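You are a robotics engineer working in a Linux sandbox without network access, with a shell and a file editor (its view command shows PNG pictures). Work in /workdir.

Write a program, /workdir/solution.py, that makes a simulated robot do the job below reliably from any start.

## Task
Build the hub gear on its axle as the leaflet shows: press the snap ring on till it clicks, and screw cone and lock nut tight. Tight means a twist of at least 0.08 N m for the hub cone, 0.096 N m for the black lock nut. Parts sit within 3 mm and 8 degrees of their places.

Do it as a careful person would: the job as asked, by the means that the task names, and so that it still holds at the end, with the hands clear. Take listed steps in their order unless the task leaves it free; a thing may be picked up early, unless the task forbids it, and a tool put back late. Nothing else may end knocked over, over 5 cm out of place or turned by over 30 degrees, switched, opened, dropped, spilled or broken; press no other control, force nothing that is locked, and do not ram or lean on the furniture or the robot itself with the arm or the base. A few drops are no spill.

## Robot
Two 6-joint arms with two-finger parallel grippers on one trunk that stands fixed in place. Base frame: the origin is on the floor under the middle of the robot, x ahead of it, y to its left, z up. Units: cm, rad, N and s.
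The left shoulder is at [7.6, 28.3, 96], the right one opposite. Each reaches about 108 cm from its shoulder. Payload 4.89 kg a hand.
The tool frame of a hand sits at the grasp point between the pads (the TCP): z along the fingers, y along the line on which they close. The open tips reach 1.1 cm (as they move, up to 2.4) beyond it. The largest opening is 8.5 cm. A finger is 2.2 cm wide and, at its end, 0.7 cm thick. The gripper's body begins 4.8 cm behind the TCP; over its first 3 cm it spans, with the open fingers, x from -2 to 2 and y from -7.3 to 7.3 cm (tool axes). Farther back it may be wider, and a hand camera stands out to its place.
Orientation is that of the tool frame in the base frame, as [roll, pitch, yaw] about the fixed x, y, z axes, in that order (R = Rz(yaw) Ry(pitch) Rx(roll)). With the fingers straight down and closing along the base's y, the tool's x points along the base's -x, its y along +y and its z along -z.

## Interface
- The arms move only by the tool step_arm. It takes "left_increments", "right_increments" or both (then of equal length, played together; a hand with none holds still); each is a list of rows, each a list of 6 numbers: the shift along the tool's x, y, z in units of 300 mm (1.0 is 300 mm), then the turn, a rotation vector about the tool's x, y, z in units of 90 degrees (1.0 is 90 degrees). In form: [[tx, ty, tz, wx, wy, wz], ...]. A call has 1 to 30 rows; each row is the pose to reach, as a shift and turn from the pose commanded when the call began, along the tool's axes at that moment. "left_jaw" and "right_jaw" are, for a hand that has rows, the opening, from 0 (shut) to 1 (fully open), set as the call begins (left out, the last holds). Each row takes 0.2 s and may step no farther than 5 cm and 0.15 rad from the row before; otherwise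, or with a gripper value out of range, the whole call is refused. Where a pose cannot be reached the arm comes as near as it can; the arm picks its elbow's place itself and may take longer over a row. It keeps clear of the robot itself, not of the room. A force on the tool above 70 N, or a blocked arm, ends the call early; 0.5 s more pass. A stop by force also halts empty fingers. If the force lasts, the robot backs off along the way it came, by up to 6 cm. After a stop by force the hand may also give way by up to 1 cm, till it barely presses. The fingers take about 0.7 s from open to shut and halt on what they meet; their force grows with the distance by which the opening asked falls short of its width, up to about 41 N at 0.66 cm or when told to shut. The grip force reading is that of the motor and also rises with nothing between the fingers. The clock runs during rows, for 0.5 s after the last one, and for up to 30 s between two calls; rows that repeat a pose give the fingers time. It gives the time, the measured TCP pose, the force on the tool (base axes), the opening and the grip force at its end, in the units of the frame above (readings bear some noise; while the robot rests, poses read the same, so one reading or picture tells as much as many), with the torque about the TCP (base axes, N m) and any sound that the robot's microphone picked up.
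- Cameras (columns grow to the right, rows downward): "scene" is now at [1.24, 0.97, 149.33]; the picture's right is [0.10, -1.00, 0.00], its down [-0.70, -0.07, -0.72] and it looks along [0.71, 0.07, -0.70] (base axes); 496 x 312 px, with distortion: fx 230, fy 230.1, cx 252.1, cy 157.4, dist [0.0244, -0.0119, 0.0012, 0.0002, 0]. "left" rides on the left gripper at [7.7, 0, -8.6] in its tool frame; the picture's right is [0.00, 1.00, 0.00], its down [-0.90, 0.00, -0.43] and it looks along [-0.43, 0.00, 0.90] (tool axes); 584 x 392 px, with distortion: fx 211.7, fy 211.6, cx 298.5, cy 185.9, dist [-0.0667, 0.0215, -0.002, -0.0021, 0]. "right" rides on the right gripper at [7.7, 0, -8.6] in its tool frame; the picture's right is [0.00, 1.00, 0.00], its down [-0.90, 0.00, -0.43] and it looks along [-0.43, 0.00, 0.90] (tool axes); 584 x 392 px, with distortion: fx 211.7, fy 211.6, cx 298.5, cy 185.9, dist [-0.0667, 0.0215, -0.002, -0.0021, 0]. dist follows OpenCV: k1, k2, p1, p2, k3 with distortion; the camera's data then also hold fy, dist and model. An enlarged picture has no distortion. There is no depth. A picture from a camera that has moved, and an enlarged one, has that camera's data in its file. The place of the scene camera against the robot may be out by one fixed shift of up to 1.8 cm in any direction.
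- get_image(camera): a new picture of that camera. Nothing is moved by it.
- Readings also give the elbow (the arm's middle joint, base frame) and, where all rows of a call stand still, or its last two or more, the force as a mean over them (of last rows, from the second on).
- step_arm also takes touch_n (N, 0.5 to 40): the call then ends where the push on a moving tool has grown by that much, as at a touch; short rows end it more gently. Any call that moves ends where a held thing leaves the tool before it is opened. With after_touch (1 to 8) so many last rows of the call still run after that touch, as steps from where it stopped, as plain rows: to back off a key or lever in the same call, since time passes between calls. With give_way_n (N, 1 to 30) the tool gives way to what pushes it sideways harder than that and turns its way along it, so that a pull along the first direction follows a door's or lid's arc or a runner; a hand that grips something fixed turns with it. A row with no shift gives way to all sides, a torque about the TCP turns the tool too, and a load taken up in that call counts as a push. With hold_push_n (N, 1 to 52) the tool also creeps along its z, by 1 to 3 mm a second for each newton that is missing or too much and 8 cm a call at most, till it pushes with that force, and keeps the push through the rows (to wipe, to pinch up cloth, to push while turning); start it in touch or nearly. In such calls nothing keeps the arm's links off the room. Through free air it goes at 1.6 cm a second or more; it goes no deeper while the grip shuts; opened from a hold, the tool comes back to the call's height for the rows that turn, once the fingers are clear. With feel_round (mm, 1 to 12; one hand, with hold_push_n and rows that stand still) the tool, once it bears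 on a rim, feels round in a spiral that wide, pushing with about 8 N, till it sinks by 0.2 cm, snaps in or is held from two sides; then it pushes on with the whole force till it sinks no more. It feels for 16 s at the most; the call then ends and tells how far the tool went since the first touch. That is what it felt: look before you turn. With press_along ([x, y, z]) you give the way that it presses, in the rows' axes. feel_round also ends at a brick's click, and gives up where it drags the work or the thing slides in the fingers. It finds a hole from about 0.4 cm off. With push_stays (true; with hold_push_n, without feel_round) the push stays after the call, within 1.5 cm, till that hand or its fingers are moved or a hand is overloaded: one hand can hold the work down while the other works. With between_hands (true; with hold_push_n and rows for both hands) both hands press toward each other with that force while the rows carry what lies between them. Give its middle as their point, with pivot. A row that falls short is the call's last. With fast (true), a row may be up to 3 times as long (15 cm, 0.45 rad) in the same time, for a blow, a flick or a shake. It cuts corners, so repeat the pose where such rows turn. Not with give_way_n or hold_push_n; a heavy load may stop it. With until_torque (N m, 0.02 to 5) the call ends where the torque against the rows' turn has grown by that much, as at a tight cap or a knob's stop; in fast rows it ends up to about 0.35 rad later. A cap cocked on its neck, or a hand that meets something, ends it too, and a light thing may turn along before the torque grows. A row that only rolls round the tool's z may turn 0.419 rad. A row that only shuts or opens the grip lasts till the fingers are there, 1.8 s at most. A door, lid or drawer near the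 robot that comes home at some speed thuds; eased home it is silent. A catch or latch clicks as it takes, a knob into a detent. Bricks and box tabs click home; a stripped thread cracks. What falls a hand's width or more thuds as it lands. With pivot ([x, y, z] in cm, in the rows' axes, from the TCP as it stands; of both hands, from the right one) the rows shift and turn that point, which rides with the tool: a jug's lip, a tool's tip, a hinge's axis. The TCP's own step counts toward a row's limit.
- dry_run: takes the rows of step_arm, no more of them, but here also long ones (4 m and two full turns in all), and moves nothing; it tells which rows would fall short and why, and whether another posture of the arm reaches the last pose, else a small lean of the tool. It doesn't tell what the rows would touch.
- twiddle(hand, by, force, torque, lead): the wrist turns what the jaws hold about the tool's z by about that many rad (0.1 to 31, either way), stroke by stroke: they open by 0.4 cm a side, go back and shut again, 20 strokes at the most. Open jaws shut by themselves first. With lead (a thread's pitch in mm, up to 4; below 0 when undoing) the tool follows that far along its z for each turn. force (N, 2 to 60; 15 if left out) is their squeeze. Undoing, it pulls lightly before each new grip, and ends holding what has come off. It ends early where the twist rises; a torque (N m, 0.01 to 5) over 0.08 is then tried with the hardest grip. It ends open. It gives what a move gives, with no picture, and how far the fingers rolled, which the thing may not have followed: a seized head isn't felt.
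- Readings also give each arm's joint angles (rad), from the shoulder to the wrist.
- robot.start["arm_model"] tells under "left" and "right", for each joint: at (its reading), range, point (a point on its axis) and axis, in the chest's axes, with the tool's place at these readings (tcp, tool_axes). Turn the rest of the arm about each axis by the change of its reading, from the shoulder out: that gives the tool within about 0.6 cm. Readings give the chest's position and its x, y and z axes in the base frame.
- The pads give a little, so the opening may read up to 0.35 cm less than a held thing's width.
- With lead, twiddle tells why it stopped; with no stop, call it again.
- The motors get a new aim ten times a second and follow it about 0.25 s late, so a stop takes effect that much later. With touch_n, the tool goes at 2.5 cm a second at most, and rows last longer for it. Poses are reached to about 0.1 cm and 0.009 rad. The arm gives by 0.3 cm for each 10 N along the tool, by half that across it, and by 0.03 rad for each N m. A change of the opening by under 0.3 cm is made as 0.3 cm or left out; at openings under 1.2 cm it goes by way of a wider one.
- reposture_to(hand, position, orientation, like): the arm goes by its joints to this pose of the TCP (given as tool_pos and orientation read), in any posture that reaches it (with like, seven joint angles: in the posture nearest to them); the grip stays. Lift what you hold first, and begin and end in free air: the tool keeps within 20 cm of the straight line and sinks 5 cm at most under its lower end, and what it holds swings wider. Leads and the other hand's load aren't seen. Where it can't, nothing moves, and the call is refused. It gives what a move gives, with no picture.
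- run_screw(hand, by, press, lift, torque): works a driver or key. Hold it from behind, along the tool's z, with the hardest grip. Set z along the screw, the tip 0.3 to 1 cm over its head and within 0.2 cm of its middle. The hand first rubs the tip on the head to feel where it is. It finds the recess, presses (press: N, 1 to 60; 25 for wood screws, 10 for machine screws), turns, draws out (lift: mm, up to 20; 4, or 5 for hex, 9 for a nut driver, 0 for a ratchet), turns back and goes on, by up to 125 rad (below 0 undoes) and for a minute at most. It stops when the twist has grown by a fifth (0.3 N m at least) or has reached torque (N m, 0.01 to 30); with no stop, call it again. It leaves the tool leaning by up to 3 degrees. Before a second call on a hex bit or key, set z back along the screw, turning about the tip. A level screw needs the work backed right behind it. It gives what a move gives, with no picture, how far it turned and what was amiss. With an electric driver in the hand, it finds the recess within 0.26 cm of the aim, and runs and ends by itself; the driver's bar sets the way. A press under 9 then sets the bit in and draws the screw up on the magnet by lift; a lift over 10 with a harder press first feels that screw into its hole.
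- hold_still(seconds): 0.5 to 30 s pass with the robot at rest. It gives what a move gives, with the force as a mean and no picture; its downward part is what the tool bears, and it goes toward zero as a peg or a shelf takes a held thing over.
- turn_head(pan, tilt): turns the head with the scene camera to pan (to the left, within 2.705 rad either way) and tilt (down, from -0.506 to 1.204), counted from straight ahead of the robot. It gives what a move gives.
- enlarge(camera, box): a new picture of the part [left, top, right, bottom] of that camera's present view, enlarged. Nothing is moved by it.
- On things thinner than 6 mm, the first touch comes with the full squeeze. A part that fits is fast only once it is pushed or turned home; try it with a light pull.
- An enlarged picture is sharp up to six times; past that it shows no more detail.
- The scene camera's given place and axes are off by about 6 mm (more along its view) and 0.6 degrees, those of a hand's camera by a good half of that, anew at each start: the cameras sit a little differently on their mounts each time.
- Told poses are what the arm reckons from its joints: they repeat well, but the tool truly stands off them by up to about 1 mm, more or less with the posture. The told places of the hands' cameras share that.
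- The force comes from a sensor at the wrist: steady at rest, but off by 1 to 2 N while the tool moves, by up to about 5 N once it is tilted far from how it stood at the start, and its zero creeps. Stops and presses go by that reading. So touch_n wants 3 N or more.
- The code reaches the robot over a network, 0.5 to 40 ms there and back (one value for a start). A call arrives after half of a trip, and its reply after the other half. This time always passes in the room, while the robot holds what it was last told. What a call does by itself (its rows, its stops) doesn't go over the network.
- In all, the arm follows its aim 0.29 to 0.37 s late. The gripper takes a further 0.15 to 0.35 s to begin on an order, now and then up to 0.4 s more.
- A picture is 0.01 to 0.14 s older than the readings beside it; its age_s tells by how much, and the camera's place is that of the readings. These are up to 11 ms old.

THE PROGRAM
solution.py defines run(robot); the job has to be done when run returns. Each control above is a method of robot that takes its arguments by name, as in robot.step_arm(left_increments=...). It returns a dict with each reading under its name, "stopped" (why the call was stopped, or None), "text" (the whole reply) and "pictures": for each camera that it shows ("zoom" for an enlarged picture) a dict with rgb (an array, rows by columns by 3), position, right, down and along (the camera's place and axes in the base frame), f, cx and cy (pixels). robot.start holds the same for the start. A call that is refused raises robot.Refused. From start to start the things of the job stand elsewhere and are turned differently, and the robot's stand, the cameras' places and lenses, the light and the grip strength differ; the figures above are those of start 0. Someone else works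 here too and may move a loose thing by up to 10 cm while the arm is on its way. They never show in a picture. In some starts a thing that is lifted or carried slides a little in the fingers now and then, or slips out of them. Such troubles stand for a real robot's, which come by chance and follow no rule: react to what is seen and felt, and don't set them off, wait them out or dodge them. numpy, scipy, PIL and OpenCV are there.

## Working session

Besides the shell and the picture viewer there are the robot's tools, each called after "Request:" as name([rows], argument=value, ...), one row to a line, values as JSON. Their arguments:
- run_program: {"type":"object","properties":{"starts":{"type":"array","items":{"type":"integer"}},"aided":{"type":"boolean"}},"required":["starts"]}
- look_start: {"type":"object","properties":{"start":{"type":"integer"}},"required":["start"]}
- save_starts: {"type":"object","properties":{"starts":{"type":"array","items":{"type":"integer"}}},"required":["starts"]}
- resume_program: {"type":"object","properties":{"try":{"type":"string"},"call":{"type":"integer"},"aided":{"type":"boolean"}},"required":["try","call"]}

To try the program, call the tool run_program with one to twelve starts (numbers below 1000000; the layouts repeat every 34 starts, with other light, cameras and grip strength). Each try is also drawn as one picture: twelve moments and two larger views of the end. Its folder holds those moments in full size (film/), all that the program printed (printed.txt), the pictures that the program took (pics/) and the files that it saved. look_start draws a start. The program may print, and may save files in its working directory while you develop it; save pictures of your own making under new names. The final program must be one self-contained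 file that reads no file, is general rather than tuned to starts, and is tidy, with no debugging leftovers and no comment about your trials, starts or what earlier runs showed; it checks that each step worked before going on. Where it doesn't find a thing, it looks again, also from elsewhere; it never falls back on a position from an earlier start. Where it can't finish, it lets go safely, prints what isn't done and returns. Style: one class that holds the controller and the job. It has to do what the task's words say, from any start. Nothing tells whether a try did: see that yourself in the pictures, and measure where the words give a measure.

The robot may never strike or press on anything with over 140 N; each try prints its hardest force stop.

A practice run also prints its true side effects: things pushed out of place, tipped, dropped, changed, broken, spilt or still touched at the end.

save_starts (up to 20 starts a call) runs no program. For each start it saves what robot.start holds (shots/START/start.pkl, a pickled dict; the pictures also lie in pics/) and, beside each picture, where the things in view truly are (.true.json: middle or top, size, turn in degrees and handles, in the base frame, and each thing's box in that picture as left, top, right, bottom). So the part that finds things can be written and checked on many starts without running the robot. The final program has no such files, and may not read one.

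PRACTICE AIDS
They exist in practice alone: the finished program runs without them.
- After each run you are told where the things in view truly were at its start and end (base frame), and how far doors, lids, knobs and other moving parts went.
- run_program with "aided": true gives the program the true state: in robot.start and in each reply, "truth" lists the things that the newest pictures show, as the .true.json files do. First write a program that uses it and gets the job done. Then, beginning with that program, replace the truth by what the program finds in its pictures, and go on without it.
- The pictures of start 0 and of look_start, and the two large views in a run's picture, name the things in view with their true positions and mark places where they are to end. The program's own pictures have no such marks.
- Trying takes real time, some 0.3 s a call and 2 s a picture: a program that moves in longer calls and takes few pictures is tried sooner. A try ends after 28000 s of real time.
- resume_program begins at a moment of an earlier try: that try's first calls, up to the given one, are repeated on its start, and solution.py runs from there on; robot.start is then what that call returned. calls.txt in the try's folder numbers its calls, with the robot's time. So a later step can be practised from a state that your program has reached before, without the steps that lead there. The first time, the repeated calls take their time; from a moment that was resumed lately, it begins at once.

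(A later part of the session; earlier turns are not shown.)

```bash
cd /workdir && cat src/c_kit.py src/e_hand.py
```

```text
# ---------------------------------------------------------------- the kit
# The board's frame has its origin on the board under the axle, x toward the leaflet.

BENCH_HEIGHT = 74.0
BOARD_THICKNESS = 1.2
BENCH_AREA = (-16.3, 24.0, -48.0, 34.0)
WALL = 27.5
BOARD_AREA = (-13.74, 7.68, -32.42, 31.62)
OTHER_BOARD_AREA = (-12.8, 6.3, -85.0, -36.36)
FOOT_AREA = (-4.0, 4.0, -4.0, 4.0)
FOOT_HEIGHT = 2.2
AXLE_TOP = 12.9
AXLE_RADIUS = 0.49
BORE = 0.53
PITCH = 0.1
TWIST = {"hub cone": 0.08, "lock nut": 0.096}
SEATED_MATCH = {"clutch spring": 0.3, "snap ring": 0.58}
TRIES = 10
PINS = around(1.57, np.pi / 4 + np.arange(4) * np.pi / 2)


def rectangle(x0, x1, y0, y1):
    return np.array([[x0, y0], [x1, y0], [x1, y1], [x0, y1]])


def on_leaflet(points):
    """Points given as (way up the leaning leaflet, y), in the board's frame."""
    up, y = np.transpose(points)
    return np.column_stack([8.25 + 0.485 * up, y, 0.875 * up - 1.0])


def gear_shape(bore):
    wheel = teeth(16, 0.7, 0.878, 0.3, 0.13)
    return shape([tube(bore, 0.78, 0, 1, smooth=False)],
                 [path(level(wheel, 1.0), spacing=0.08), path(level(wheel, 0.0), spacing=0.3), circle(bore, 1.0)], 16)


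def clutch_shape():
    faces = [level([[0.86, y], [x, y], [x, -y], [0.86, -y]], z) for x, y, z in ((1.49, 0.24, 0.07), (1.5, 0.25, 0.45))]
    arms = [path(apply(pose(turn=UP * k * np.pi / 2), face), False, 0.06) for k in range(4) for face in faces]
    ends = [tube(0, 0.3, 0.04, 0.47, c, False) for r in (0.95, 1.25) for c in around(r, np.arange(4) * np.pi / 2)]
    return turned([(BORE, 0.85, 0, 0.9)], ends, arms + circles((0.6, 0), (0.81, 0)), 4)


def gear_ring_shape():
    """The teeth in its lower half leave no smooth inner edge below."""
    return shape([tube(2.42, 2.85, 0, 2.2)], circles((2.81, 2.2), (2.85, 2.16), (2.84, 0.02), (2.49, 2.2), (2.42, 2.13)))


def spring_shape():
    turns = np.linspace(0, 5.5, 176)
    line = level(around(0.65, 2 * np.pi * turns), np.interp(turns, [0.6, 4.9], [0.09, 1.31]))
    coils = np.hstack([line, unit(np.gradient(line, axis=0))])
    return shape([tube(0.55, 0.71, 0.25, 1.1), tube(0.7, 0.7, 0, 1.4, smooth=False)], [coils[:30], coils[-36:]], 1,
                 wire=0.065, side_on=shape([tube(0, 0.6, 0.1, 1.3, smooth=False)], [coils], 1, wire=0.062))


def sprocket_shape():
    top, bottom = (path(level(teeth(16, 2.905, 3.61, 0.36, 0.05), z), spacing=0.2) for z in (0.29, 0.01))
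    return turned([(1.74, 2.2, 0.3, 0.9)], [tube(1.74, 3.45, 0, 0.3, smooth=False)],
                  [top, bottom[np.hypot(*bottom[:, :2].T) < 3.4], circle(1.76, 0.01)], 16)


def snap_ring_shape():
    ends = [path(level(np.outer([1.74, 2.24], end), 0.4), False, 0.04) for end in around(1, np.radians([-98, -82]))]
    return shape([tube(1.73, 2.24, 0, 0.4)],
                 ends + [circle(r, z, gap=0.16) for r, z in ((2.24, 0.4), (1.73, 0.4), (2.24, 0.0))], 1)


def cage_shape():
    balls = around(2.09, np.pi / 2 + np.arange(18) * np.pi / 9)
    return shape([tube(1.8, 2.37, 0.15, 0.35, smooth=False)],
                 circles((2.37, 0.31), (1.81, 0.29)) + [circle(0.25, 0.36, c)[::3] for c in balls], 18)


AXLE = shape([tube(0, AXLE_RADIUS, 4.1, AXLE_TOP - 2.9), tube(0, AXLE_RADIUS, AXLE_TOP - 2.9, AXLE_TOP - 0.2),
              tube(0, 0.44, AXLE_TOP - 0.3, AXLE_TOP, smooth=False)],
             3 * circles((0.395, AXLE_TOP)) + circles((0.48, AXLE_TOP - 0.2)))
STAND = shape([*AXLE.tubes, tube(0, 1.5, FOOT_HEIGHT, 4.2, smooth=False)],
              [AXLE.edges, path(level(rectangle(*FOOT_AREA), FOOT_HEIGHT), spacing=0.3)])
LEAFLET = shape([tube(0, 0, 0, 0)], [path(on_leaflet([[3, -21], [30, -21], [30, 21], [3, 21]]), False, 0.8)])


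def part(name, form, home, peg, width, low, seat, guide="axle", catch=0.0, flats=0, spot=(0, 0), reversible=False):
    """A part waits at home on its peg (radius, height). It is gripped at this width, with the fingertips
    at height low, and across flats if it has that many. It goes to height seat over spot, lined up by
    its guide; from catch above the seat on, it has to pass other parts."""
    shoulder = max(z1 for _, outer, _, z1, x, y, _ in form.tubes if outer + np.hypot(x, y) > width / 2 - 0.1)
    return Record(name=name, form=form, home=pose(home), peg=peg, width=width, low=low, shoulder=shoulder, flats=flats,
                  seat=pose([*spot, seat]), guide=guide, catch=catch, reversible=reversible)


PARTS = [
    part("planet carrier",
         turned([(BORE, 2.0, 0, 0.75), (BORE, 2.85, 0.75, 1.05)], [tube(0, 0.25, 1.05, 2.72, c) for c in PINS],
                [circle(r, z, c) for c in PINS for r, z in ((0.17, 2.75), (0.25, 2.67), (0.25, 1.05))], 4),
         (3.5, 10.8, 0), (0.47, 1.0), 5.7, 0.45, 4.2),
    part("sun gear", gear_shape(BORE), (4.2, 17.1, 0.4), (0.65, 1.1), 1.52, 0.35, 5.27, reversible=True),
    *[part(f"planet gear {k + 1}", gear_shape(0.28), (-10.21, 8.12 + 5 * k, 0.4), (0.5, 1.1), 1.52, 0.5, 5.27,
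           "planet carrier", 1.68, spot=PINS[k], reversible=True) for k in range(4)],
    part("carrier plate",
         turned([(BORE, 2.225, 0, 0.3), (BORE, 0.85, 0.3, 0.9)],
                edges=2 * [circle(0.3, z, c) for c in PINS for z in (0, 0.3)], fold=4),
         (-3.815, 10.1, 0.8), (1.3, 1.45), 4.4, -0.25, 6.28, "planet carrier", 0.67),
    part("gear ring", gear_ring_shape(), (2.82, 26.11, 0), (2.3, 1.0), 5.7, 0.9, 5.27, "carrier plate", 1.0),
    part("clutch", clutch_shape(), (-3.21, 17.41, 0.6), (0.7, 1.25), 3.0, -0.05, 7.19, flats=4),
    part("clutch spring", spring_shape(), (-4.9, 23.35, 0.2), (0.65, 1.2), 1.42, 0.5, 8.1, reversible=True),
    part("spring collar", turned([(BORE, 0.8, 0, 0.4)]), (-7.5, 28.42, 0.8), (0.7, 1.1), 1.56, -0.1, 9.5,
         reversible=True),
    part("ball ring", turned([(1.7, 2.36, 0, 0.4), (1.7, 2.9, 0.4, 0.82), (2.4, 2.9, 0.82, 1.35)]),
         (3.17, -10.41, 0), (1.65, 0.9), 5.8, 0.55, 7.12, "gear ring", 0.38),
    part("ball cage", cage_shape(), (3.45, -19.21, 0.8), (2.05, 1.2), 4.7, -0.1, 7.98, "ball ring", 0.4,
         reversible=True),
    part("driver",
         shape([tube(0.9, 1.7, 0, 0.4), tube(0.9, 2.5, 0.4, 0.7), tube(0.9, 1.7, 0.7, 1.87),
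                tube(1.14, 1.69, 1.87, 2.25, smooth=False)],
               circles((2.5, 0.67), (2.5, 0.42), (1.7, 2.15), (1.6, 2.25), (1.16, 2.25), (0.9, 1.87), (1.7, 0.72),
                       (1.69, 0.02), (0.92, 0.04))),
         (3.16, -27.57, 0), (0.85, 0.9), 3.4, 1.05, 8.1, catch=1.8),
    part("hub sprocket", sprocket_shape(), (-7.03, -11.59, 0.5), (2.2, 1.15), 4.4, 0.42, 8.82, "driver", 1.53),
    part("snap ring", snap_ring_shape(), (-5.23, -20.89, 0.8), (2.0, 1.15), 4.48, -0.1, 9.85, "driver", 0.5,
         reversible=True),
    part("hub cone",
         shape([tube(0.52, 0.75, 0.1, 0.5, smooth=False), tube(0.52, 0.9, 0.25, 0.6, smooth=False),
                tube(0.52, 1.25, 0.5, 0.69, smooth=False), tube(0.52, 0.8, 0.6, 1.4, smooth=False),
                tube(0.65, 0.75, 0, 0.2, smooth=False)],
               [hexagon(1.59, 0.69, 1.38),
                *circles((1.21, 0.66), (1.25, 0.56), (1.04, 0.5), (0.75, 0), (0.526, 0.14), *2 * [(0.545, 1.36)])], 6),
         (-4.33, -28.6, 0.2), (0.7, 1.2), 1.6, 0.8, 9.95, flats=6),
    part("lock washer", turned([(BORE, 1.0, 0, 0.2)]), (-11.45, -22.89, 0.9), (0.75, 1.1), 1.98, -0.32, 11.35,
         reversible=True),
    part("lock nut",
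         shape([tube(0.47, 0.8, 0, 0.8, smooth=False)], [hexagon(1.6, 0.02, 0.78), circle(0.54, 0.79)], 6),
         (-10.45, -28.58, 0.5), (0.7, 1.2), 1.6, 0.15, 11.55, flats=6, reversible=True),
]
PART = {p.name: p for p in PARTS}

LOOSE = ("planet carrier", "gear ring", "ball ring", "driver", "hub cone", "clutch spring")
LANDMARKS = [p for p in PARTS if p.name not in LOOSE]

PEGGED = joined([(p.form, p.home) for p in LANDMARKS])
BOARD = shape([tube(0, AXLE_RADIUS, 0, 1, smooth=False)],
              [path(level(rectangle(*BOARD_AREA), 0), spacing=1.8),
               path(level(rectangle(*FOOT_AREA), FOOT_HEIGHT), spacing=1),
               path([[-4, -4, 0], [-4, 4, 0]], False, 0.8), path(on_leaflet([[30, -15], [30, 15]]), False, 2),
               *[circle(p.form.radius, p.home[2, 3] + 0.3, p.home[:2, 3])[::6]
                 for p in LANDMARKS if p.form.radius > 2]])

# ---------------------------------------------------------------- the hand and its surroundings

PAD = 1.1
OPEN = 8.5
SMALL_LEANS = np.radians([0, 2, 4, 7, 10, 14, 19, 25])
CORNERS = np.array([[x, y, z] for x in (-1, 1) for y in (-1, 1) for z in (-1, 1)], float)


def other(hand):
    return HANDS[1 - HANDS.index(hand)]


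def tip_reach(opening):
    """How far the fingertips stand beyond the TCP."""
    return np.sqrt(5.75 ** 2 - (opening / 2 - 0.57) ** 2) - 3.32


def facing(heading, lean=0.0):
    """The hand pointing down, its fingers leaning toward heading; at heading 0 the camera is on the -x side."""
    return pose(turn=[0, 0, heading]) @ pose(turn=[0, np.pi - lean, 0])


def block(x0, x1, y0, y1, z0, z1):
    return pose([(x0 + x1) / 2, (y0 + y1) / 2, (z0 + z1) / 2]), np.abs([x1 - x0, y1 - y0, z1 - z0]) / 2


def finger_blocks(opening):
    """The fingers and their links as boxes (pose, half sizes) in the tool frame."""
    y, tip = opening / 2, tip_reach(opening)
    blocks = []
    for s in (-1, 1):
        root, end = np.array([0, s * 1.32, -7.76]), np.array([0, s * (y + 0.75), tip - 4.45])
        link = pose((root + end) / 2, [np.arctan2(root[1] - end[1], end[2] - root[2]), 0, 0])
        blocks += [block(-PAD, PAD, s * y, s * (y + 0.75), tip - 3.75, tip),
                   block(-0.8, 0.8, s * (y + 0.7), s * (y + 1.4), tip - 3.75, tip - 1.2),
                   block(-1.4, 1.4, s * (y + 0.2), s * (y + 2.2), tip - 5.2, tip - 3.7),
                   block(-1.4, 1.4, s * (y + 1.5), s * (y + 3.2), tip - 8.0, tip - 4.4),
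                   block(-1.4, 1.4, s * 2.5, s * max(y + 3.3, 5.2), -10.0, tip - 7.5),
                   (link, np.array([1.95, 0.6, 3.4]))]
    return blocks + [block(-2.0, 2.0, -3.8, 3.8, -8.5, -6.2), block(-2.0, 2.0, -1.5, 1.5, -6.2, -4.8)]


HAND_BLOCKS = [block(-3.8, 3.8, -4.0, 4.0, -30.0, -8.3), block(-5.9, -3.0, -2.6, 2.6, -12.5, -7.7),
               block(6.1, 9.9, -2.6, 2.6, -12.0, -7.6), block(3.5, 6.5, -1.5, 1.5, -13.0, -9.7)]


def packed(blocks):
    """Boxes as arrays for quick distance checks."""
    return Record(into=np.array([inverse(T) for T, _ in blocks]), half=np.array([half for _, half in blocks]),
                  corners=np.vstack([apply(T, CORNERS * half) for T, half in blocks]))


def gap_to(boxes, points):
    """The smallest distance between boxes and points; below 0 where they overlap."""
    if not len(points):
        return np.inf
    beyond = np.abs(boxes.into[:, :3, :3] @ points.T + boxes.into[:, :3, 3:]) - boxes.half[..., None]
    return beyond.max(1).min()


def within(points, area, margin=0.0):
    x, y = points[..., 0], points[..., 1]
    return (x > area[0] - margin) & (x < area[1] + margin) & (y > area[2] - margin) & (y < area[3] + margin)


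def ground(points, margin=0.0):
    """The height of bench, board or the stand's foot under points, in the board's frame."""
    raised = within(points, BOARD_AREA, margin) | within(points, OTHER_BOARD_AREA, margin)
    return np.where(raised, FOOT_HEIGHT * within(points, FOOT_AREA, margin), -BOARD_THICKNESS)


def grid(x0, x1, y0, y1, step):
    x, y = np.meshgrid(np.linspace(x0, x1, int((x1 - x0) / step) + 2), np.linspace(y0, y1, int((y1 - y0) / step) + 2))
    return np.column_stack([x.ravel(), y.ravel()])


def easel_points(y0, y1):
    """Points on a leaning leaflet and the two sides of its prop."""
    x, z = grid(9, 26, -1, 25, 1.5).T
    sides = [np.column_stack([x, np.full(len(x), y), z])[x > 8.8 + 0.55 * z] for y in (y0, y1)]
    return np.vstack([on_leaflet(grid(0, 31.5, y0, y1, 1.2)) - [0.2, 0, 0], *sides])


PEG_POINTS = hull_points([tube(0, p.peg[0], 0, p.peg[1], p.home[:2, 3]) for p in PARTS])
EDGE_POINTS = np.vstack([path(level(rectangle(*area), 0), spacing=0.35)[:, :3]
                         for area in (BOARD_AREA, OTHER_BOARD_AREA)])
FOOT_POINTS = np.vstack([level(grid(*FOOT_AREA, 0.7), z) for z in np.linspace(0, FOOT_HEIGHT, 3)])
CLAMP_POINTS = hull_points([tube(0, 1.5, 2.2, 3.5), tube(0, 1.1, 3.5, 4.2), tube(0, 0.8, 2.2, 3.5, (2, 0))])
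LEAFLET_POINTS = easel_points(-21.6, 21.6)
OTHER_LEAFLET_POINTS = easel_points(-66.0, -36.5)
WALL_POINTS = np.roll(level(grid(-60, 55, 0, 50, 2.5), WALL), 1, axis=1)
OTHER_KIT_POINTS = np.vstack([level(grid(-12, 6, -60, -39.5, 1.5), z) for z in (0, 2.5)])


def cover(mask, view, points):
    """Marks in a mask what a convex thing with these points covers of a view."""
    uv = np.clip(project(view, points), -2e4, 2e4)
    cv2.fillConvexPoly(mask, cv2.convexHull(uv.astype(np.int32)), 1)


def blind_fingers(view, tool, opening):
    """Marks where the hand's own fingers cover a picture."""
    view.blind[:] = 0
    view.hand = tool, opening
    for T, half in finger_blocks(opening):
        cover(view.blind, view, apply(tool @ T, CORNERS * (half + 0.04)))


# ---------------------------------------------------------------- finding loose parts

CELL = 0.15
CELLS = np.dstack(np.meshgrid(np.arange(BENCH_AREA[0] - 3, BENCH_AREA[1], CELL),
                              np.arange(BENCH_AREA[2], BENCH_AREA[3] + 3, CELL), indexing="ij"))


def unlike_wood(views, board, known):
    """A map over CELLS: 1 where the tint is not that of board or bench, 0 where it is, nan where nothing shows.

    known lists the points of things that are left out."""
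    floor = ground(CELLS)
    points = apply(board, np.dstack([CELLS, floor + 0.5]))
    total, weight = np.zeros(floor.shape), np.zeros(floor.shape)
    for view in views:
        mask = view.blind.copy()
        for thing in known:
            cover(mask, view, thing)
        u, v = np.moveaxis(project(view, points).astype(np.float32), 2, 0)
        seen = cv2.remap(1 - cv2.dilate(mask, np.ones((9, 9), np.uint8)), u, v, cv2.INTER_NEAREST) > 0
        seen &= within(CELLS, BENCH_AREA, -0.3)
        logs = np.log(cv2.GaussianBlur(view.rgb.astype(np.float32), (0, 0), 2) + 4)
        tint = cv2.remap(logs - logs.mean(2, keepdims=True), u, v, cv2.INTER_LINEAR)
        kinds = [seen & (floor == height) for height in np.unique(floor)]
        woods = [np.median(tint[kind], axis=0) for kind in kinds if kind.sum() > 300]
        if woods:
            odd = np.min([np.linalg.norm(tint[seen] - wood, axis=1) for wood in woods], axis=0)
            steep = unit(view.camera[:3, 3] - points[seen])[:, 2] ** 8
            total[seen] += steep * np.clip(odd / 0.08 - 0.6, 0, 1)
            weight[seen] += steep
    return total / np.where(weight > 0, weight, np.nan)


def spots_in(chart, radius, count):
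    """Where on such a map a thing of this radius may lie, the likeliest first."""
    def mean_within(inner, outer):
        n = int(outer / CELL)
        distance = CELL * np.hypot(*np.mgrid[-n:n + 1, -n:n + 1])
        kernel = ((distance >= inner) & (distance <= outer)).astype(float)
        shown = cv2.filter2D(np.isfinite(chart).astype(float), -1, kernel)
        return cv2.filter2D(np.nan_to_num(chart), -1, kernel) / np.maximum(shown, 0.7 * kernel.sum())

    score, spots = mean_within(0.4 * radius, radius + 0.1) - 0.6 * mean_within(radius + 0.4, radius + 1.2), []
    while len(spots) < count and score.max() > 0.12:
        spots.append(CELLS[np.unravel_index(score.argmax(), score.shape)])
        score[np.linalg.norm(CELLS - spots[-1], axis=2) < 1.6 * radius + 0.4] = 0
    return spots


def set_down(form, T):
    """A pose in the board's frame, raised or lowered till the part rests on board or bench."""
    points = apply(T, form.hull)
    return shifted(T, UP * (ground(points, -0.15) - points[:, 2]).max())


def spins(form, count):
    """So many turns about the bore, evenly spread over those in which a shape looks different."""
    return [pose(turn=UP * 2 * np.pi * k / count / form.fold) for k in range(count)] if form.fold else [np.eye(4)]


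def flipped(form, T):
    return T @ pose(UP * form.height, [0, np.pi, 0])


def attitudes(form):
    """Ways in which a part may be turned, coarsely."""
    for tilt, count in ((0, 1), (18, 8), (38, 12), (62, 12), (90, 16), (120, 12), (142, 8), (162, 8), (180, 1)):
        for x, y in around(np.radians(tilt), np.arange(count) * 2 * np.pi / count):
            for spin in spins(form, {1: 4, 4: 5, 6: 3}.get(form.fold, 2)):
                yield pose(turn=[x, y, 0]) @ pose([0, 0, -form.height / 2]) @ spin


def at_depth(views, form, T, cell, rises):
    """Moves a pose along the first view's ray, by that one of the rises which suits the other views best."""
    ray = views[0].camera[:3, 3] - apply(T, UP * form.height / 2)
    shifts, total = np.outer(rises, ray / ray[2]), -1e-3 * np.abs(rises)
    for view in views[1:]:
        points, _, angles = outline(view, form, inverse(view.camera) @ T)
        maps = edge_maps(view, cell)
        uv = np.rint(project(view, apply(T, points) + shifts[:, None]) / cell).astype(int)
        u, v = np.moveaxis(np.clip(uv, 0, np.array(maps.shape[:0:-1]) - 1), 2, 0)
        total += all_round(angles, np.maximum(maps[np.rint(angles * 12 / np.pi).astype(int) % 12, v, u], 0))
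    return shifted(T, shifts[total.argmax()])


def recognise(views, board, form, spot, span=1.3):
    """Tries a shape in all attitudes at a spot on the board, also on top of other things; gives (match, pose)."""
    def worth(found):
        shown = sum(len(outline(view, form, inverse(view.camera) @ found[1])[0]) for view in views)
        return (found[0] - 0.02 * lean_of(found[1])) * shown ** 0.35

    def refine(T, rises):
        T = at_depth(views, form, settle(views[:1], form, T, slack, reaches=(3 * cell, 2 * cell, cell))[1], cell, rises)
        return settle(views, form, T, slack, reaches=(4 * cell, 3 * cell, *WIDE))

    point = apply(board, [*spot, ground(spot) + 0.6])
    rim = point + level(around(form.radius, np.arange(12) * np.pi / 6), 0)
    shares = [(in_sight(view, project(view, rim)).mean() * unit(view.camera[:3, 3] - point)[2], view) for view in views]
    views = [view for share, view in ranked(shares)[:4] if share > 0.4]
    if not views:
        return 0.0, pose(point)
    eye = views[0].camera[:3, 3]
    scale = views[0].f / apply(inverse(views[0].camera), point)[2]
    cell, hits, slack = int(np.clip(scale / 12, 2, 6)), [], [1, 1, 0.4, 0.3, 0.3, 0.3]
    for turn in attitudes(form):
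        for score, T in slide(views[0], form, board @ set_down(form, shifted(turn, [*spot, 0])), span * scale, cell):
            ray = eye - apply(T, UP * form.height / 2)
            rise = (board @ set_down(form, inverse(board) @ T) - T)[2, 3]
            hits.append((score - 0.02 * lean_of(T), shifted(T, ray * rise / ray[2])))
    if not hits:
        return 0.0, pose(point)
    starts = [hit for low, high, count in ((0, 4, 5), (0.1, 0.8, 3), (0, 0.1, 2), (2.7, 4, 1))
              for hit in ranked(hit for hit in hits if low <= lean_of(hit[1]) < high)[:count]]
    fits = [refine(T, np.arange(-1.2, 3.0, 0.1)) for _, T in starts]
    T = max(fits, key=worth)[1]
    fits += [refine(side @ spin, np.arange(-0.8, 0.8, 0.1))
             for side in (T, flipped(form, T)) for spin in spins(form, 6 if form.fold > 1 or form.wire else 30)]
    if form.wire and best(fits)[0] < 0.44:
        middle = apply(inverse(board) @ T, UP * form.height / 2)
        for (x, y), spin in product(around(np.pi / 2, np.arange(12) * np.pi / 12), spins(form, 5)):
            T = pose([*middle[:2], ground(middle) + form.radius], [x, y, 0]) @ pose(-UP * form.height / 2) @ spin
            fits.append(settle(views, form, board @ T, slack, reaches=WIDE))
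        for _ in range(2):
            T = max(fits, key=worth)[1]
            fits += [settle(views, form, shifted(T, [x, y, 0]) @ spin, slack, reaches=(12, *WIDE))
                     for (x, y), spin in product(around(0.17, np.arange(5) * 0.4 * np.pi), spins(form, 7))]
    score, T = max(fits, key=worth)
    level_poses = [upright(T) if T[2, 2] > 0 else flipped(form, upright(flipped(form, T))), hits[0][1]]
    standing = best(settle(views, form, start, [1, 1, 0.1, 0, 0, 0.3], reaches=(4 * cell, *WIDE))
                    for T in level_poses for start in (T, board @ set_down(form, inverse(board) @ T)))
    return standing if form.wire and abs(T[2, 2]) > 0.9 else max((standing, (score - 0.04, T)), key=worth)


# ---------------------------------------------------------------- grips

def fitting_grips(part):
    """Ways to hold a part across its y so that it can go on the axle: (cost, width, the tool in the part's frame)."""
    fingers = packed(finger_blocks(part.width + 0.2))
    heights = [z for z in part.low + np.array([0, 0.12, 0.25, 0.5]) if z <= max(part.low, part.shoulder - 0.36)]
    for lean in np.radians([0, 5, -5, 10, -10, 16, -16, 23, -23, 30, -30, 37, -37, 45, -45, -55]):
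        corner = np.sign(lean) * PAD
        usual = corner * min(abs(lean) / 0.7, 0.7)
        offsets = ((0, usual), (0.3, usual - 0.35), (0.5, usual + 0.35), (3, -0.3 * corner))
        for (extra, offset), z in product(offsets, heights + [0.02] * (part.low < 0)):
            grip = pose(UP * z) @ facing(0, lean) @ pose([-offset, 0, -tip_reach(part.width)])
            if abs(offset) < 0.85 and gap_to(fingers, apply(inverse(grip), part.form.hull)) > 0.02:
                yield extra + 3 * abs(lean) + 12 * max(lean - 0.15, 0) + 3 * (z - part.low), part.width, grip


def grips_across(part, width, frame):
    """Ways to hold a part from any side at a width that lies along the y of a frame."""
    fingers = packed(finger_blocks(width + 0.2))
    for lean, offset, depth in product(np.radians(np.arange(-180, 180, 15)), (0, 0.75, -0.75), (0.45, 0.2)):
        grip = frame @ facing(0, lean) @ pose([-offset, 0, depth - tip_reach(width)])
        if gap_to(fingers, apply(inverse(grip), part.form.hull)) > 0.02:
            yield 5 * abs(lean + 0.2) + abs(offset) - 3 * depth, width, grip


def rough_grips(part):
    """Ways to hold a part only to set it down elsewhere: from outside, by two pins, by its wall or by its faces."""
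    form, grips = part.form, []
    inner, outer, z0, z1 = max(form.tubes, key=lambda ring: (ring[1], ring[3]))[:4]
    holds = [(0, part.width, pose(UP * (max(part.low, 0) + part.shoulder) / 2), part.flats),
             (1.5, 2 * outer, pose(UP * (z0 + z1) / 2), 0)]
    if part.name == "planet carrier":
        holds.append((3, 2 * np.hypot(*PINS[0]) + 0.5, pose(UP * (form.height - 0.8), UP * np.pi / 4), 4))
    if part.name == "clutch":
        holds.append((3, 2 * outer, pose(UP * (z1 - 0.18)), 0))
    if inner > 1.6:
        inside = np.sqrt(inner ** 2 - PAD ** 2)
        holds.append((8, outer - inside, pose([0, (outer + inside) / 2, (z0 + z1) / 2]), 0))
    if form.wire:
        holds.append((8, form.height, pose(UP * form.height / 2, [np.pi / 2, 0, 0]), 0))
    for extra, width, frame, count in holds:
        grips += all_turns([(cost + extra, *way) for cost, *way in grips_across(part, width, frame)], count)
    return grips


def all_turns(grips, count):
    """These grips in so many turns about the bore; all round for a count of 0."""
    turns = [pose(turn=UP * angle) for angle in np.linspace(0, 2 * np.pi, count or 24, endpoint=False)]
    return [(cost, width, turn @ grip) for cost, width, grip in grips for turn in turns]
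```

```bash
cd /workdir && cat src/f_motion.py src/g_sight.py
```

```text
# ---------------------------------------------------------------- the robot and the job

class HubBuilder:
    """Controls both arms and builds the hub. A step that did not work raises RuntimeError."""

    def __init__(self, robot):
        self.robot = robot
        self.reading = dict(robot.start)
        self.arm = {hand: self.arm_sizes(robot.start["arm_model"][hand]) for hand in HANDS}
        self.fix = {camera: np.eye(4) for camera in (*HANDS, "scene")}
        self.offset = {camera: np.zeros(3) for camera in (*HANDS, "scene")}
        self.mount = {hand: inverse(self.tool(hand)) @ told_camera(robot.start["pictures"][hand]) for hand in HANDS}
        self.aim = {hand: self.tool(hand) for hand in HANDS}
        self.aim_weight = dict.fromkeys(HANDS, 1)
        self.board = self.stand = self.leaflet = None
        self.where = {}
        self.built = []
        self.missed = []
        self.blocked = []
        self.way = []
        self.held = dict.fromkeys(HANDS)
        self.parked = set()
        self.sounds = ""

    # ------------------------------------------------------------ arms

    def arm_sizes(self, model):
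        points, axis = np.array(model["point"]), np.array(model["axis"][1])
        upper, lower = (np.linalg.norm(np.cross(points[b] - points[a], axis)) for a, b in ((1, 3), (3, 4)))
        wrist = abs((points[6] - points[5]) @ model["axis"][5])
        tool_z = np.array(model["tool_axes"])[2]
        length = (np.array(model["tcp"]) - points[5]) @ tool_z
        return Record(base=points[0] + self.reading["chest position"], span=upper + lower, wrist=wrist,
                      side=(points[5] - points[0]) @ axis, tool=length, roll=model["range"][6][1])

    def posture(self, hand, T):
        """The reach that an arm has to spare at a pose, the roll of its last joint and its two wrist points."""
        arm, z = self.arm[hand], T[:3, 2]
        outer = T[:3, 3] - arm.tool * z - arm.base
        heading = np.arctan2(outer[1], outer[0]) - np.arcsin(arm.side / max(np.hypot(*outer[:2]), 20))
        s, c = np.sin(heading), np.cos(heading)
        link = unit([-z[2] * c, -z[2] * s, z[0] * c + z[1] * s])
        inner = outer - arm.wrist * link
        return Record(spare=arm.span - np.hypot(inner[0] * c + inner[1] * s, inner[2]),
                      roll=np.arctan2(link @ T[:3, 1], -link @ T[:3, 0]), outward=np.array([c, s, 0]),
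                      wrists=arm.base + np.array([outer, inner]))

    def spare(self, hand, *poses):
        """The least reach to spare at these poses; below 0 if one cannot be taken."""
        postures = [self.posture(hand, T) for T in poses]
        return min(p.spare if abs(p.roll) < self.arm[hand].roll - 0.12 else -1.0 for p in postures)

    def tool(self, hand):
        return pose(self.reading[f"{hand}_tool_pos"] + self.offset[hand],
                    Rotation.from_euler("xyz", self.reading[f"{hand}_orientation"]).as_rotvec())

    def opening(self, hand):
        return float(np.clip(self.reading[f"{hand}_gripper_width"], 0, OPEN))

    def force(self, hand):
        return np.array(self.reading[f"{hand}_contact_force"], float)

    def order(self, control, **arguments):
        try:
            reply = getattr(self.robot, control)(**arguments)
        except self.robot.Refused as refusal:
            raise RuntimeError(f"the robot refused a move: {refusal}") from refusal
        self.reading.update(reply)
        self.sounds += reply.get("heard", "")
        return reply

    def follow(self, hand, poses, jaw=None, **options):
        """Leads a hand through poses, one a row; gives the last reply."""
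        self.parked.discard(hand)
        if jaw is not None:
            options[f"{hand}_jaw"] = float(np.clip(jaw / OPEN, 0, 1))
        for first in range(0, len(poses), 30):
            rows = [self.aim[hand], *poses[first:first + 30]]
            steps = [inverse(rows[0]) @ T for T in rows[1:]]
            options[f"{hand}_increments"] = [np.r_[T[:3, 3] / 30, turn_of(T) / (np.pi / 2)].tolist() for T in steps]
            reply = self.order("step_arm", **options)
            self.track_aim(hand, rows, reply["stopped"], {"hold_push_n", "give_way_n"} & set(options))
            if reply["stopped"]:
                break
        return reply

    def track_aim(self, hand, rows, stopped, yielded):
        """Keeps track of the commanded pose, from which the next rows count. Each move ends a little off it."""
        tool, aim = self.tool(hand), rows[-1]
        if stopped:
            self.aim[other(hand)], self.aim_weight[other(hand)] = self.tool(other(hand)), 0
        if stopped and "row's line" in stopped and not yielded:
            between = [blend(a, b, share) for a, b in zip(rows, rows[1:]) for share in np.linspace(0, 1, 20)]
            aim = min(between, key=lambda T: apart(T, tool))
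        elif stopped or yielded or apart(aim, tool) > 0.3 + 0.04 * np.linalg.norm(self.force(hand)):
            aim, self.aim_weight[hand] = tool, 1
        elif apart(rows[0], aim) > 0.5 and np.linalg.norm(self.force(hand)) < 2.5:
            self.aim_weight[hand] = min(self.aim_weight[hand] + 1, 15, 1 + 100 / apart(rows[0], aim))
            aim = blend(aim, tool, 1 / self.aim_weight[hand])
        self.aim[hand] = aim

    def line(self, hand, start, goal, step=3.0):
        """Poses from start to goal that end gently, keep within reach and roll the way the last joint can."""
        rolls = [self.posture(hand, T).roll for T in (start, goal)]
        swing = np.cross(start[:3, 2], goal[:3, 2])
        swing = unit(swing) * np.arctan2(np.linalg.norm(swing), start[:3, 2] @ goal[:3, 2])
        shift = goal[:3, 3] - start[:3, 3]
        turning = np.linalg.norm(swing) + abs(rolls[1] - rolls[0]) + np.linalg.norm(shift[:2]) / 60
        count = int(1.25 * max(np.linalg.norm(shift) / step, turning / 0.13)) + 2
        speeds = np.minimum(1, np.minimum(np.arange(1, count + 1) / 2, np.arange(count, 0, -1) / 3))
        poses = []
        for share in np.cumsum(speeds)[:-1] / speeds.sum():
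            T = placed(pose(turn=swing * share) @ start, start[:3, 3] + shift * share)
            here = self.posture(hand, T)
            T = shifted(T, here.outward * min(here.spare - 0.3, 0))
            poses.append(T @ pose(turn=[0, 0, rolls[0] + (rolls[1] - rolls[0]) * share - here.roll]))
        return poses + [goal]

    def move(self, hand, goal, step=3.0, **options):
        reply = self.follow(hand, self.line(hand, self.aim[hand], goal, step), **options)
        if "held thing" in (reply["stopped"] or "") and not self.held[hand]:
            self.follow(hand, self.line(hand, self.aim[hand], goal, step), **options)

    def set_jaw(self, hand, opening):
        self.follow(hand, [self.aim[hand]], jaw=opening)

    def things(self, without=None):
        """The points of each thing whose place is known."""
        return [apply(self.stand, CLAMP_POINTS), apply(self.stand, AXLE.hull),
                apply(self.board @ self.leaflet, LEAFLET_POINTS), apply(self.board, OTHER_LEAFLET_POINTS),
                apply(self.board, OTHER_KIT_POINTS),
                *(apply(T, PART[name].form.hull) for name, T in self.where.items() if name != without)]

    def obstacles(self, without=None, near=None):
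        """Points on all that a hand must keep clear of, everywhere or while it works near a pose."""
        points = np.vstack([*(apply(self.board, fixed) for fixed in (PEG_POINTS, EDGE_POINTS, WALL_POINTS)),
                            apply(self.stand, FOOT_POINTS), *self.things(without), *self.blocked])
        return points if near is None else points[np.hypot(*(points - near[:3, 3])[:, :2].T) < 30]

    def hand_boxes(self, *openings, load=None):
        blocks = [b for opening in openings for b in finger_blocks(opening)] + HAND_BLOCKS
        if load:
            radius, height = load.part.form.radius, load.part.form.height
            blocks.append((load.pose @ pose([0, 0, height / 2]), np.array([radius, radius, height / 2])))
        return packed(blocks)

    def height_of(self, T, boxes):
        """How far the hand at a pose is above board and bench."""
        corners = apply(inverse(self.board) @ T, boxes.corners)
        return (corners[:, 2] - ground(corners, 0.05)).min()

    def clearance(self, T, boxes, points):
        """How far the hand at a pose is from the points and from board and bench."""
        near = apply(inverse(T), points)
        near = near[((near > boxes.corners.min(0) - 3) & (near < boxes.corners.max(0) + 3)).all(1)]
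        return min(gap_to(boxes, near), self.height_of(T, boxes))

    def is_free(self, hand, poses, boxes, points, margin):
        for T in poses:
            wrists = self.posture(hand, T).wrists
            low = apply(inverse(self.board), wrists[wrists[:, 2] < BENCH_HEIGHT + 7.5])
            if (self.clearance(T, boxes, points) < margin or (low[:, 0] > BENCH_AREA[0] - 7).any()
                    or np.linalg.norm(points[:, None] - wrists, axis=2).min() < 7.0):
                return False
        return True

    def travel(self, hand, goal, jaw=None):
        """Brings a hand to a pose through free air, by the lowest way that is clear."""
        self.park(other(hand))
        poses = self.route(hand, goal, jaw or self.opening(hand))
        reply = self.follow(hand, poses, jaw=jaw)
        if "held thing" in (reply["stopped"] or ""):
            raise RuntimeError("it slipped out of the fingers")
        if "blocked" in (reply["stopped"] or ""):
            self.blocked.append(self.posture(hand, self.tool(hand)).wrists)
            self.follow(hand, poses[np.argmin([apart(T, self.tool(hand)) for T in poses])::-1])
        if reply["stopped"] or np.linalg.norm(self.tool(hand)[:3, 3] - goal[:3, 3]) > 1.0:
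            raise RuntimeError(f"the {hand} hand did not get where it was sent")

    def route(self, hand, goal, opening):
        """Rows to a goal that keep their distance from all things, also while the fingers move."""
        start, points, load = self.aim[hand], self.obstacles(), self.held[hand]
        early = self.hand_boxes(*np.linspace(self.opening(hand), opening, 4), load=load)
        late = self.hand_boxes(opening, load=load)
        ends = [(T, self.clearance(T, boxes, points) - 0.1) for T, boxes in ((start, early), (goal, late))]
        routes = [[]]
        for height, line in ((0, None), (6, None), (10, None), (10, -3), (14, -3), (18, None), (19, -3), (23, -8)):
            a, b = (self.drawn_back(hand, T, max(height + self.board[2, 3], start[2, 3], goal[2, 3]), line)
                    for T in (start, goal))
            turning = [self.drawn_back(hand, placed(T, at[:3, 3]), at[2, 3]) for T, at in ((a, b), (b, a))]
            routes += [[b], [a], [a, b], *([a, T, b] for T in turning)]
        routes = [route for route in routes if not route or self.spare(hand, *route) > 0]
        for margin, growth, wait in ((1.5, 0.3, 0), (0.6, 0.1, 9), (0.25, 0, 9)):
            for route in routes:
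                stops, poses = [start, *route, goal], [start] * wait
                poses += [T for a, b in zip(stops, stops[1:]) if apart(a, b) > 0.01 for T in self.line(hand, a, b)]
                if all(self.is_free(hand, [T], early if k < 9 else late, points,
                                    min(margin, *(gap + growth * np.linalg.norm((T - E)[:3, 3]) for E, gap in ends)))
                       for k, T in enumerate(poses)):
                    return poses + [goal]
        raise RuntimeError(f"there is no free way for the {hand} hand")

    def drawn_back(self, hand, T, height, line=None):
        """A pose raised to a height, brought before a line on the board and into the arm's reach."""
        T = shifted(T, UP * (height - T[2, 3]))
        if line is not None:
            T = shifted(T, self.board[:3, 0] * min(line - apply(inverse(self.board), T[:3, 3])[0], 0))
        here = self.posture(hand, T)
        return shifted(T, here.outward * min(here.spare - 1.0, 0))

    def park(self, hand):
        """Takes a hand up and out to its own side."""
        if hand in self.parked:
            return
        start, side = self.aim[hand], np.sign(self.arm[hand].base[1])
        goal = placed(facing(0), self.arm[hand].base + [46, 6 * side, 10])
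        stops = [start, self.drawn_back(hand, start, max(start[2, 3], goal[2, 3] - 9)), goal]
        self.follow(hand, [T for a, b in zip(stops, stops[1:]) for T in self.line(hand, a, b, 4.0)])
        self.parked.add(hand)

    # ------------------------------------------------------------ looking

    def camera_pose(self, hand, T):
        return T @ self.mount[hand] @ self.fix[hand]

    def enlarged(self, camera, where, point, radius):
        """An enlarged view, by a camera at that pose, of what lies within radius of a point."""
        lens = self.robot.start["pictures"][camera]
        size = np.array(lens["rgb"].shape[1::-1], float)
        x, y, depth = apply(inverse(where), point)
        flat = np.array([x, y]) / depth
        half = size / 2 * np.clip(2 * lens["f"] * radius * (1 + 0.6 * flat @ flat) / depth / size[1], 1 / 6, 1)
        middle = lens["f"] * flat * (1 + lens["dist"][0] * min(flat @ flat, 1)) + [lens["cx"], lens["cy"]]
        middle = np.clip(middle, half, size - half)
        box = np.rint([*(middle - half), *(middle + half)]).astype(int).tolist()
        picture = self.order("enlarge", camera=camera, box=box)["pictures"]["zoom"]
        return make_view(picture, self.fix[camera], self.offset[camera])

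    def look(self, hand, point, radius):
        view = self.enlarged(hand, self.camera_pose(hand, self.tool(hand)), point, radius)
        blind_fingers(view, self.tool(hand), self.opening(hand))
        return view

    def find_board(self):
        """Finds the board and its leaflet roughly, with the head's camera."""
        for pan in (self.reading["head pan, tilt"][0], 0.0, 0.35, -0.35):
            self.order("turn_head", pan=pan, tilt=0.7)
            picture = self.order("get_image", camera="scene")["pictures"]["scene"]
            view = make_view(picture, self.fix["scene"], self.offset["scene"])
            hits = [hit for x, y in grid(55, 111, -56, 56, 14.1) for yaw in np.radians(np.arange(-33, 34, 3))
                    for hit in slide(view, BOARD, pose([x, y, BENCH_HEIGHT + BOARD_THICKNESS], UP * yaw), 20)]
            slack = [5, 5, 0, 0, 0, 0.1]
            board = best(settle([view], BOARD, T, slack, reaches=WIDE) for _, T in ranked(hits)[:12])[1]
            view = self.enlarged("scene", view.camera, apply(board, [6, 0, 8]), 30)
            score, self.board = settle([view], BOARD, board, slack, reaches=WIDE)
            leaflet = best(settle([view], LEAFLET, self.board @ pose([0, y, 0]), [2, 5, 0.5, 0, 0, 0.05], reaches=WIDE)
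                           for y in range(-12, 13))[1]
            self.note("board", view, BOARD, self.board, score, (inverse(self.board) @ leaflet)[:3, 3])
            if score > 0.35:
                self.stand = self.board
                self.leaflet = inverse(self.board) @ leaflet
                self.leaflet[:3, 3] = min(self.leaflet[0, 3], 0), self.leaflet[1, 3], 0
                return
        raise RuntimeError("the board with the kit is not in sight")

    def close_in(self, hand):
        """Corrects the board's pose by the parts on their pegs, seen from well above."""
        side = np.sign(self.arm[hand].base[1])
        for x, distance in ((-6, 34), (-9, 38), (-3, 31)):
            point = apply(self.board, [x, 19 * side, 0])
            self.view_from(hand, point, UP - 0.25 * self.board[:3, 0], distance, yaw_of(self.board))
            view = self.look(hand, point, 13)
            score, board = 0, self.board
            for span in (7, 2):
                score, board = best(locate([view], PEGGED, pose(point, UP * yaw) @ shifted(board, -point),
                                           [2, 2, 1, 0, 0, 0.05], span) for yaw in np.linspace(-0.06, 0.06, 7))
            self.note("close", view, PEGGED, board, score, (inverse(self.board) @ board)[:3, 3])
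            if score > 0.4:
                self.board = self.stand = board
                return
        raise RuntimeError("the parts are not on their pegs")

    def map_bench(self):
        """Finds the board and sets both hand cameras by it; gives their views."""
        for hand in HANDS:
            self.park(hand)
        self.find_board()
        self.close_in("right")
        views = self.survey("right")
        self.board = self.stand = self.calibrate("right", views)
        more = self.survey("left")
        self.offset["left"] = (self.board - self.calibrate("left", more))[:3, 3]
        self.aim["left"] = shifted(self.aim["left"], self.offset["left"])
        for view in more:
            view.camera = shifted(view.camera, self.offset["left"])
        return views + more

    def view_from(self, hand, point, toward, distance, heading=None, lean=None):
        """Moves an empty hand so that its camera sees a point from about that direction and distance."""
        points, boxes, now = self.obstacles(), self.hand_boxes(OPEN, 3.0), self.tool(hand)
        roll = self.posture(hand, now).roll
        inward = unit((self.arm[hand].base - point) * [1, 1, 0])
        choices = []
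        for turn in np.radians(np.arange(-180, 180, 20)):
            for tilt in (-0.4, -0.2, 0, 0.2, 0.4, 0.6):
                T = facing(turn, -tilt)
                camera = self.camera_pose(hand, T)
                for farther, aslant in ((0, 0), (4, 0), (0, 0.25), (9, 0), (4, 0.25), (4, 0.5), (9, 0.5), (14, 0.3)):
                    direction = unit(unit(toward) + aslant * inward)
                    x, y, depth = -direction @ camera[:3, :3]
                    if abs(x) > 0.5 * depth or not -0.6 * depth < y < (0.3 * depth - 0.8 * abs(x)):
                        continue
                    goal = shifted(T, point + direction * (distance + farther) - camera[:3, 3])
                    wish = (abs(self.posture(hand, goal).roll - roll) if heading is None
                            else 6 * abs(wrap(turn - heading)))
                    wish += abs(tilt) if lean is None else 8 * abs(tilt + lean)
                    choices.append((wish + 0.3 * farther + 8 * aslant + abs(x), len(choices), goal))
        for _, _, goal in sorted(choices):
            if (self.spare(hand, goal) > 0.8 and goal[2, 3] > self.board[2, 3] + 6
                    and self.is_free(hand, [goal], boxes, points, 2.5)):
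                return self.travel(hand, goal, jaw=OPEN)
        raise RuntimeError(f"the {hand} camera cannot get a view")

    def survey(self, hand):
        """Views of a hand's half of the board, some with the hand turned and leaning."""
        side, views, mounts = np.sign(self.arm[hand].base[1]), [], []
        spots = [(x, y * side, 0, None) for k, y in enumerate((30, 18, 6)) for x in (-11.5, -1.5, 8.5)[::(-1) ** k]]
        spots += [(x, y * side, heading * side, lean) for x, y, heading, lean in (
            (-7, 12, -0.5, 0.3), (-8, 20, -1.5, 0), (-7, 14, 0, -0.4),
            (-8, 22, 1.2, 0.2), (-7, 13, 1.8, 0), (-7, 18, 2.6, -0.4))]
        for x, y, heading, lean in spots:
            point = apply(self.board, [x, y, 0])
            camera = self.camera_pose(hand, facing(heading, lean or 0))
            try:
                if lean is None:
                    self.view_from(hand, point, UP, 24, yaw_of(self.board))
                else:
                    self.view_from(hand, point, 0.15 * camera[:3, 1] - camera[:3, 2], 17, heading, lean)
            except RuntimeError:
                continue
            views.append(self.look(hand, point, 7))
            mounts.append(inverse(self.tool(hand)) @ views[-1].told)
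        if views:
            mean = np.mean(mounts, axis=0)
            self.mount[hand] = pose(mean[:3, 3], turn_of(mean))
        return views

    def calibrate(self, hand, views):
        """Finds how a hand's camera sits on its mount, from the parts on their pegs; gives the board's pose."""
        seen = []
        for view in views:
            for p in LANDMARKS:
                top = UP * p.form.height
                if in_sight(view, project(view, apply(self.board @ p.home, [top])))[0]:
                    score, T = locate([view], p.form, self.board @ p.home, [0.3, 0.3, 0.5, 0, 0, 0], 1.5)
                    if score > 0.45:
                        seen.append((view, apply(p.home, top), project(view, apply(T, top))))
        if len(seen) < 10:
            raise RuntimeError(f"the {hand} camera does not show the parts on their pegs")

        def board(x):
            return nudge(self.board, [*x[6:9], 0, 0, x[9]])

        def misses(x):
            rows = [pixels(view, apply(inverse(view.told @ pose(x[:3], x[3:6])) @ board(x), point)) - uv
                    for view, point, uv in seen]
            return np.r_[np.ravel(rows), x[:3] / 1.2, x[3:6] / 0.016,
                         (board(x)[2, 3] - BENCH_HEIGHT - BOARD_THICKNESS) / 0.15]

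        x = least_squares(misses, np.zeros(10), loss="soft_l1").x
        self.log("calibrated", hand, x, len(seen), misses(x).std(), np.abs(misses(x)).max())
        self.fix[hand] = pose(x[:3], x[3:6])
        for view in views:
            view.camera = view.told @ self.fix[hand]
            blind_fingers(view, *view.hand)
        return board(x)


    # ------------------------------------------------------------ finding parts

    def nearest_hand(self, point):
        return min(HANDS, key=lambda hand: np.linalg.norm(point - self.arm[hand].base) + 5 * (hand in self.parked))

    def take_stock(self, views):
        """Notes where the parts lie; those that have left their pegs are told apart, the large ones first."""
        self.where = {p.name: self.board @ p.home for p in LANDMARKS}
        for names in (LOOSE[:4], LOOSE[4:]):
            chart = unlike_wood(views, self.board, self.things())
            options = [[recognise(views, self.board, form, spot) for spot in spots_in(chart, form.radius, 5)]
                       + [(0.2, None)] for form in (PART[name].form for name in names)]
            choices = [choice for choice in product(*options)
                       if all(np.linalg.norm((a - b)[:2, 3]) > 1.7
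                              for a, b in combinations([T for _, T in choice if T is not None], 2))]
            choice = max(choices, key=lambda pairs: sum(score for score, _ in pairs))
            self.where.update({name: T for name, (_, T) in zip(names, choice) if T is not None})
            for name, (score, T) in zip(names, choice): self.log("stock", name, score, T is not None and ((inverse(self.board) @ T)[:3, 3], np.degrees(lean_of(T))))

    def views_of(self, spots, directions, distance, radius):
        """Views of spots on the board from directions, both in its frame, as far as the arms can get them."""
        views = []
        for spot, direction in product(spots, directions):
            point = apply(self.board, [*spot, ground(spot) + 0.6])
            hand = self.nearest_hand(point)
            try:
                self.view_from(hand, point, self.board[:3, :3] @ direction, distance)
            except RuntimeError:
                continue
            views.append(self.look(hand, point, radius))
        return views

    def spot_of(self, part, T):
        """Where on the board the middle of a part at a pose is."""
        return apply(inverse(self.board) @ T, UP * part.form.height / 2)[:2]

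    def is_another(self, part, T):
        """Whether a pose found for a part lies largely within, or right under, other parts."""
        inside = np.zeros(len(part.form.hull), bool)
        for name in set(self.where) - {part.name}:
            points, tubes = apply(inverse(self.where[name]) @ T, part.form.hull)[:, None], PART[name].form.tubes
            radii = np.linalg.norm(points[..., :2] - tubes[:, 4:6], axis=2)
            inside |= ((radii > tubes[:, 0] - 0.15) & (radii < tubes[:, 1] + 0.15)
                       & (points[..., 2] > tubes[:, 2] - 1.0) & (points[..., 2] < tubes[:, 3] - 0.05)).any(1)
        return inside.mean() > 0.35

    def identify(self, part, views, spot):
        """How well a part shows at a spot, and its pose; other parts and wooden pegs do not count."""
        for view in views:
            view.screens = [(PART[name].form, T) for name, T in self.where.items()
                            if np.linalg.norm(self.spot_of(PART[name], T) - spot) < 6]
        score, T = recognise(views, self.board, part.form, spot)
        covered = np.linalg.norm(CELLS - self.spot_of(part, T), axis=2) < part.form.radius
        wooden = score < 0.45 and (unlike_wood(views, self.board, [])[covered] < 0.3).sum() > 0.75 * covered.sum()
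        return 0.0 if wooden or self.is_another(part, T) else score, T

    def likely_spots(self, part, area):
        """Looks over an area of the bench; gives the spots where a part may lie, by its tint or by its outline."""
        spots = sorted(grid(*np.clip(area, [-12, -12, -36, -36], [11, 11, 30, 30]), 14), key=lambda spot: spot[1])
        views = self.views_of(spots, [UP], 27, 9)
        tinted, outlined = spots_in(unlike_wood(views, self.board, self.things()), part.form.radius, 6), []
        hits = [hit for view, spin in product(views, spins(part.form, 3)) for hit in slide(
            view, part.form, placed(spin, on_plane(view, view.size / 2, self.board[2, 3] + 0.8)), 280, count=4)]
        for _, T in ranked(hits):
            spot = self.spot_of(part, T)
            if (within(spot, BENCH_AREA) and not self.is_another(part, T)
                    and all(np.linalg.norm(spot - old) > 1 for old in tinted + outlined)):
                outlined.append(spot)
        found = [pair for spots, count in ((tinted, 3), (outlined[:6], 2))
                 for pair in ranked(self.identify(part, views, spot) for spot in spots)[:count]]
        self.log("candidates", [(round(score, 2), self.spot_of(part, T).round(1).tolist()) for score, T in found])
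        return [self.spot_of(part, T) for score, T in found if score > 0.18]

    def find(self, part):
        """Looks closely at a part where it was; if it is not there, along its way and then all over the bench."""
        last = self.where.pop(part.name, self.way[0] if self.way else self.board @ part.home)
        x, y = np.transpose([self.spot_of(part, T) for T in (last, *self.way)])
        score, T = 0.0, None
        for area in (None, (x.min() - 5, x.max() + 5, y.min() - 4, y.max() + 4), BENCH_AREA):
            for spot in self.likely_spots(part, area) if area else [self.spot_of(part, last)]:
                if score < 0.45 - 2 * part.form.wire:
                    views = self.views_of([spot], [[0.2, 0, 1], [-0.35, 0.5, 1], [-0.35, -0.5, 1]], 17,
                                          part.form.radius + 1.4)
                    found = self.identify(part, views, spot)
                    for view in views: self.note("find " + part.name, view, part.form, found[1], found[0], (inverse(self.board) @ found[1])[:3, 3], np.degrees(lean_of(found[1])))
                    score, T = best([(score, T), found])
            if score > (0.35 if area else 0.45) - 2 * part.form.wire:
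                self.where[part.name] = T
                return
        raise RuntimeError(f"the {part.name} is not to be found")

    def find_stand(self):
        """Looks whether the stand has slid, and if so moves along all that is known to be on it."""
        point, views = apply(self.stand, UP * 6), []
        hand = self.nearest_hand(point)
        for side in (-0.3, 0.3):
            self.view_from(hand, point, self.board[:3, :3] @ [-0.2, side, 1], 25)
            views.append(self.look(hand, point, 7))
            views[-1].screens = self.stack("axle")
        score, T = best(locate(views, STAND, self.stand @ pose(turn=UP * yaw), [2, 2, 0, 0, 0, 0.2], 4.0)
                        for yaw in np.linspace(-0.3, 0.3, 9))
        for view in views: self.note("stand", view, STAND, T, score, (T - self.stand)[:3, 3], np.degrees(yaw_of(inverse(self.stand) @ T)))
        if score > 0.35 and apart(T, self.stand) > 0.35:
            carried = [name for name, known in self.where.items() if self.on_stand(known)]
            self.where.update({name: T @ inverse(self.stand) @ self.where[name] for name in carried})
            self.stand = T

    def find_neighbours(self, part):
        """Looks anew at the loose parts near this one, in case one has been moved into the way."""
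        for name in set(LOOSE) & set(self.where) - {part.name, *self.built}:
            if np.linalg.norm((self.where[name] - self.where[part.name])[:3, 3]) < 15:
                self.find(PART[name])
```

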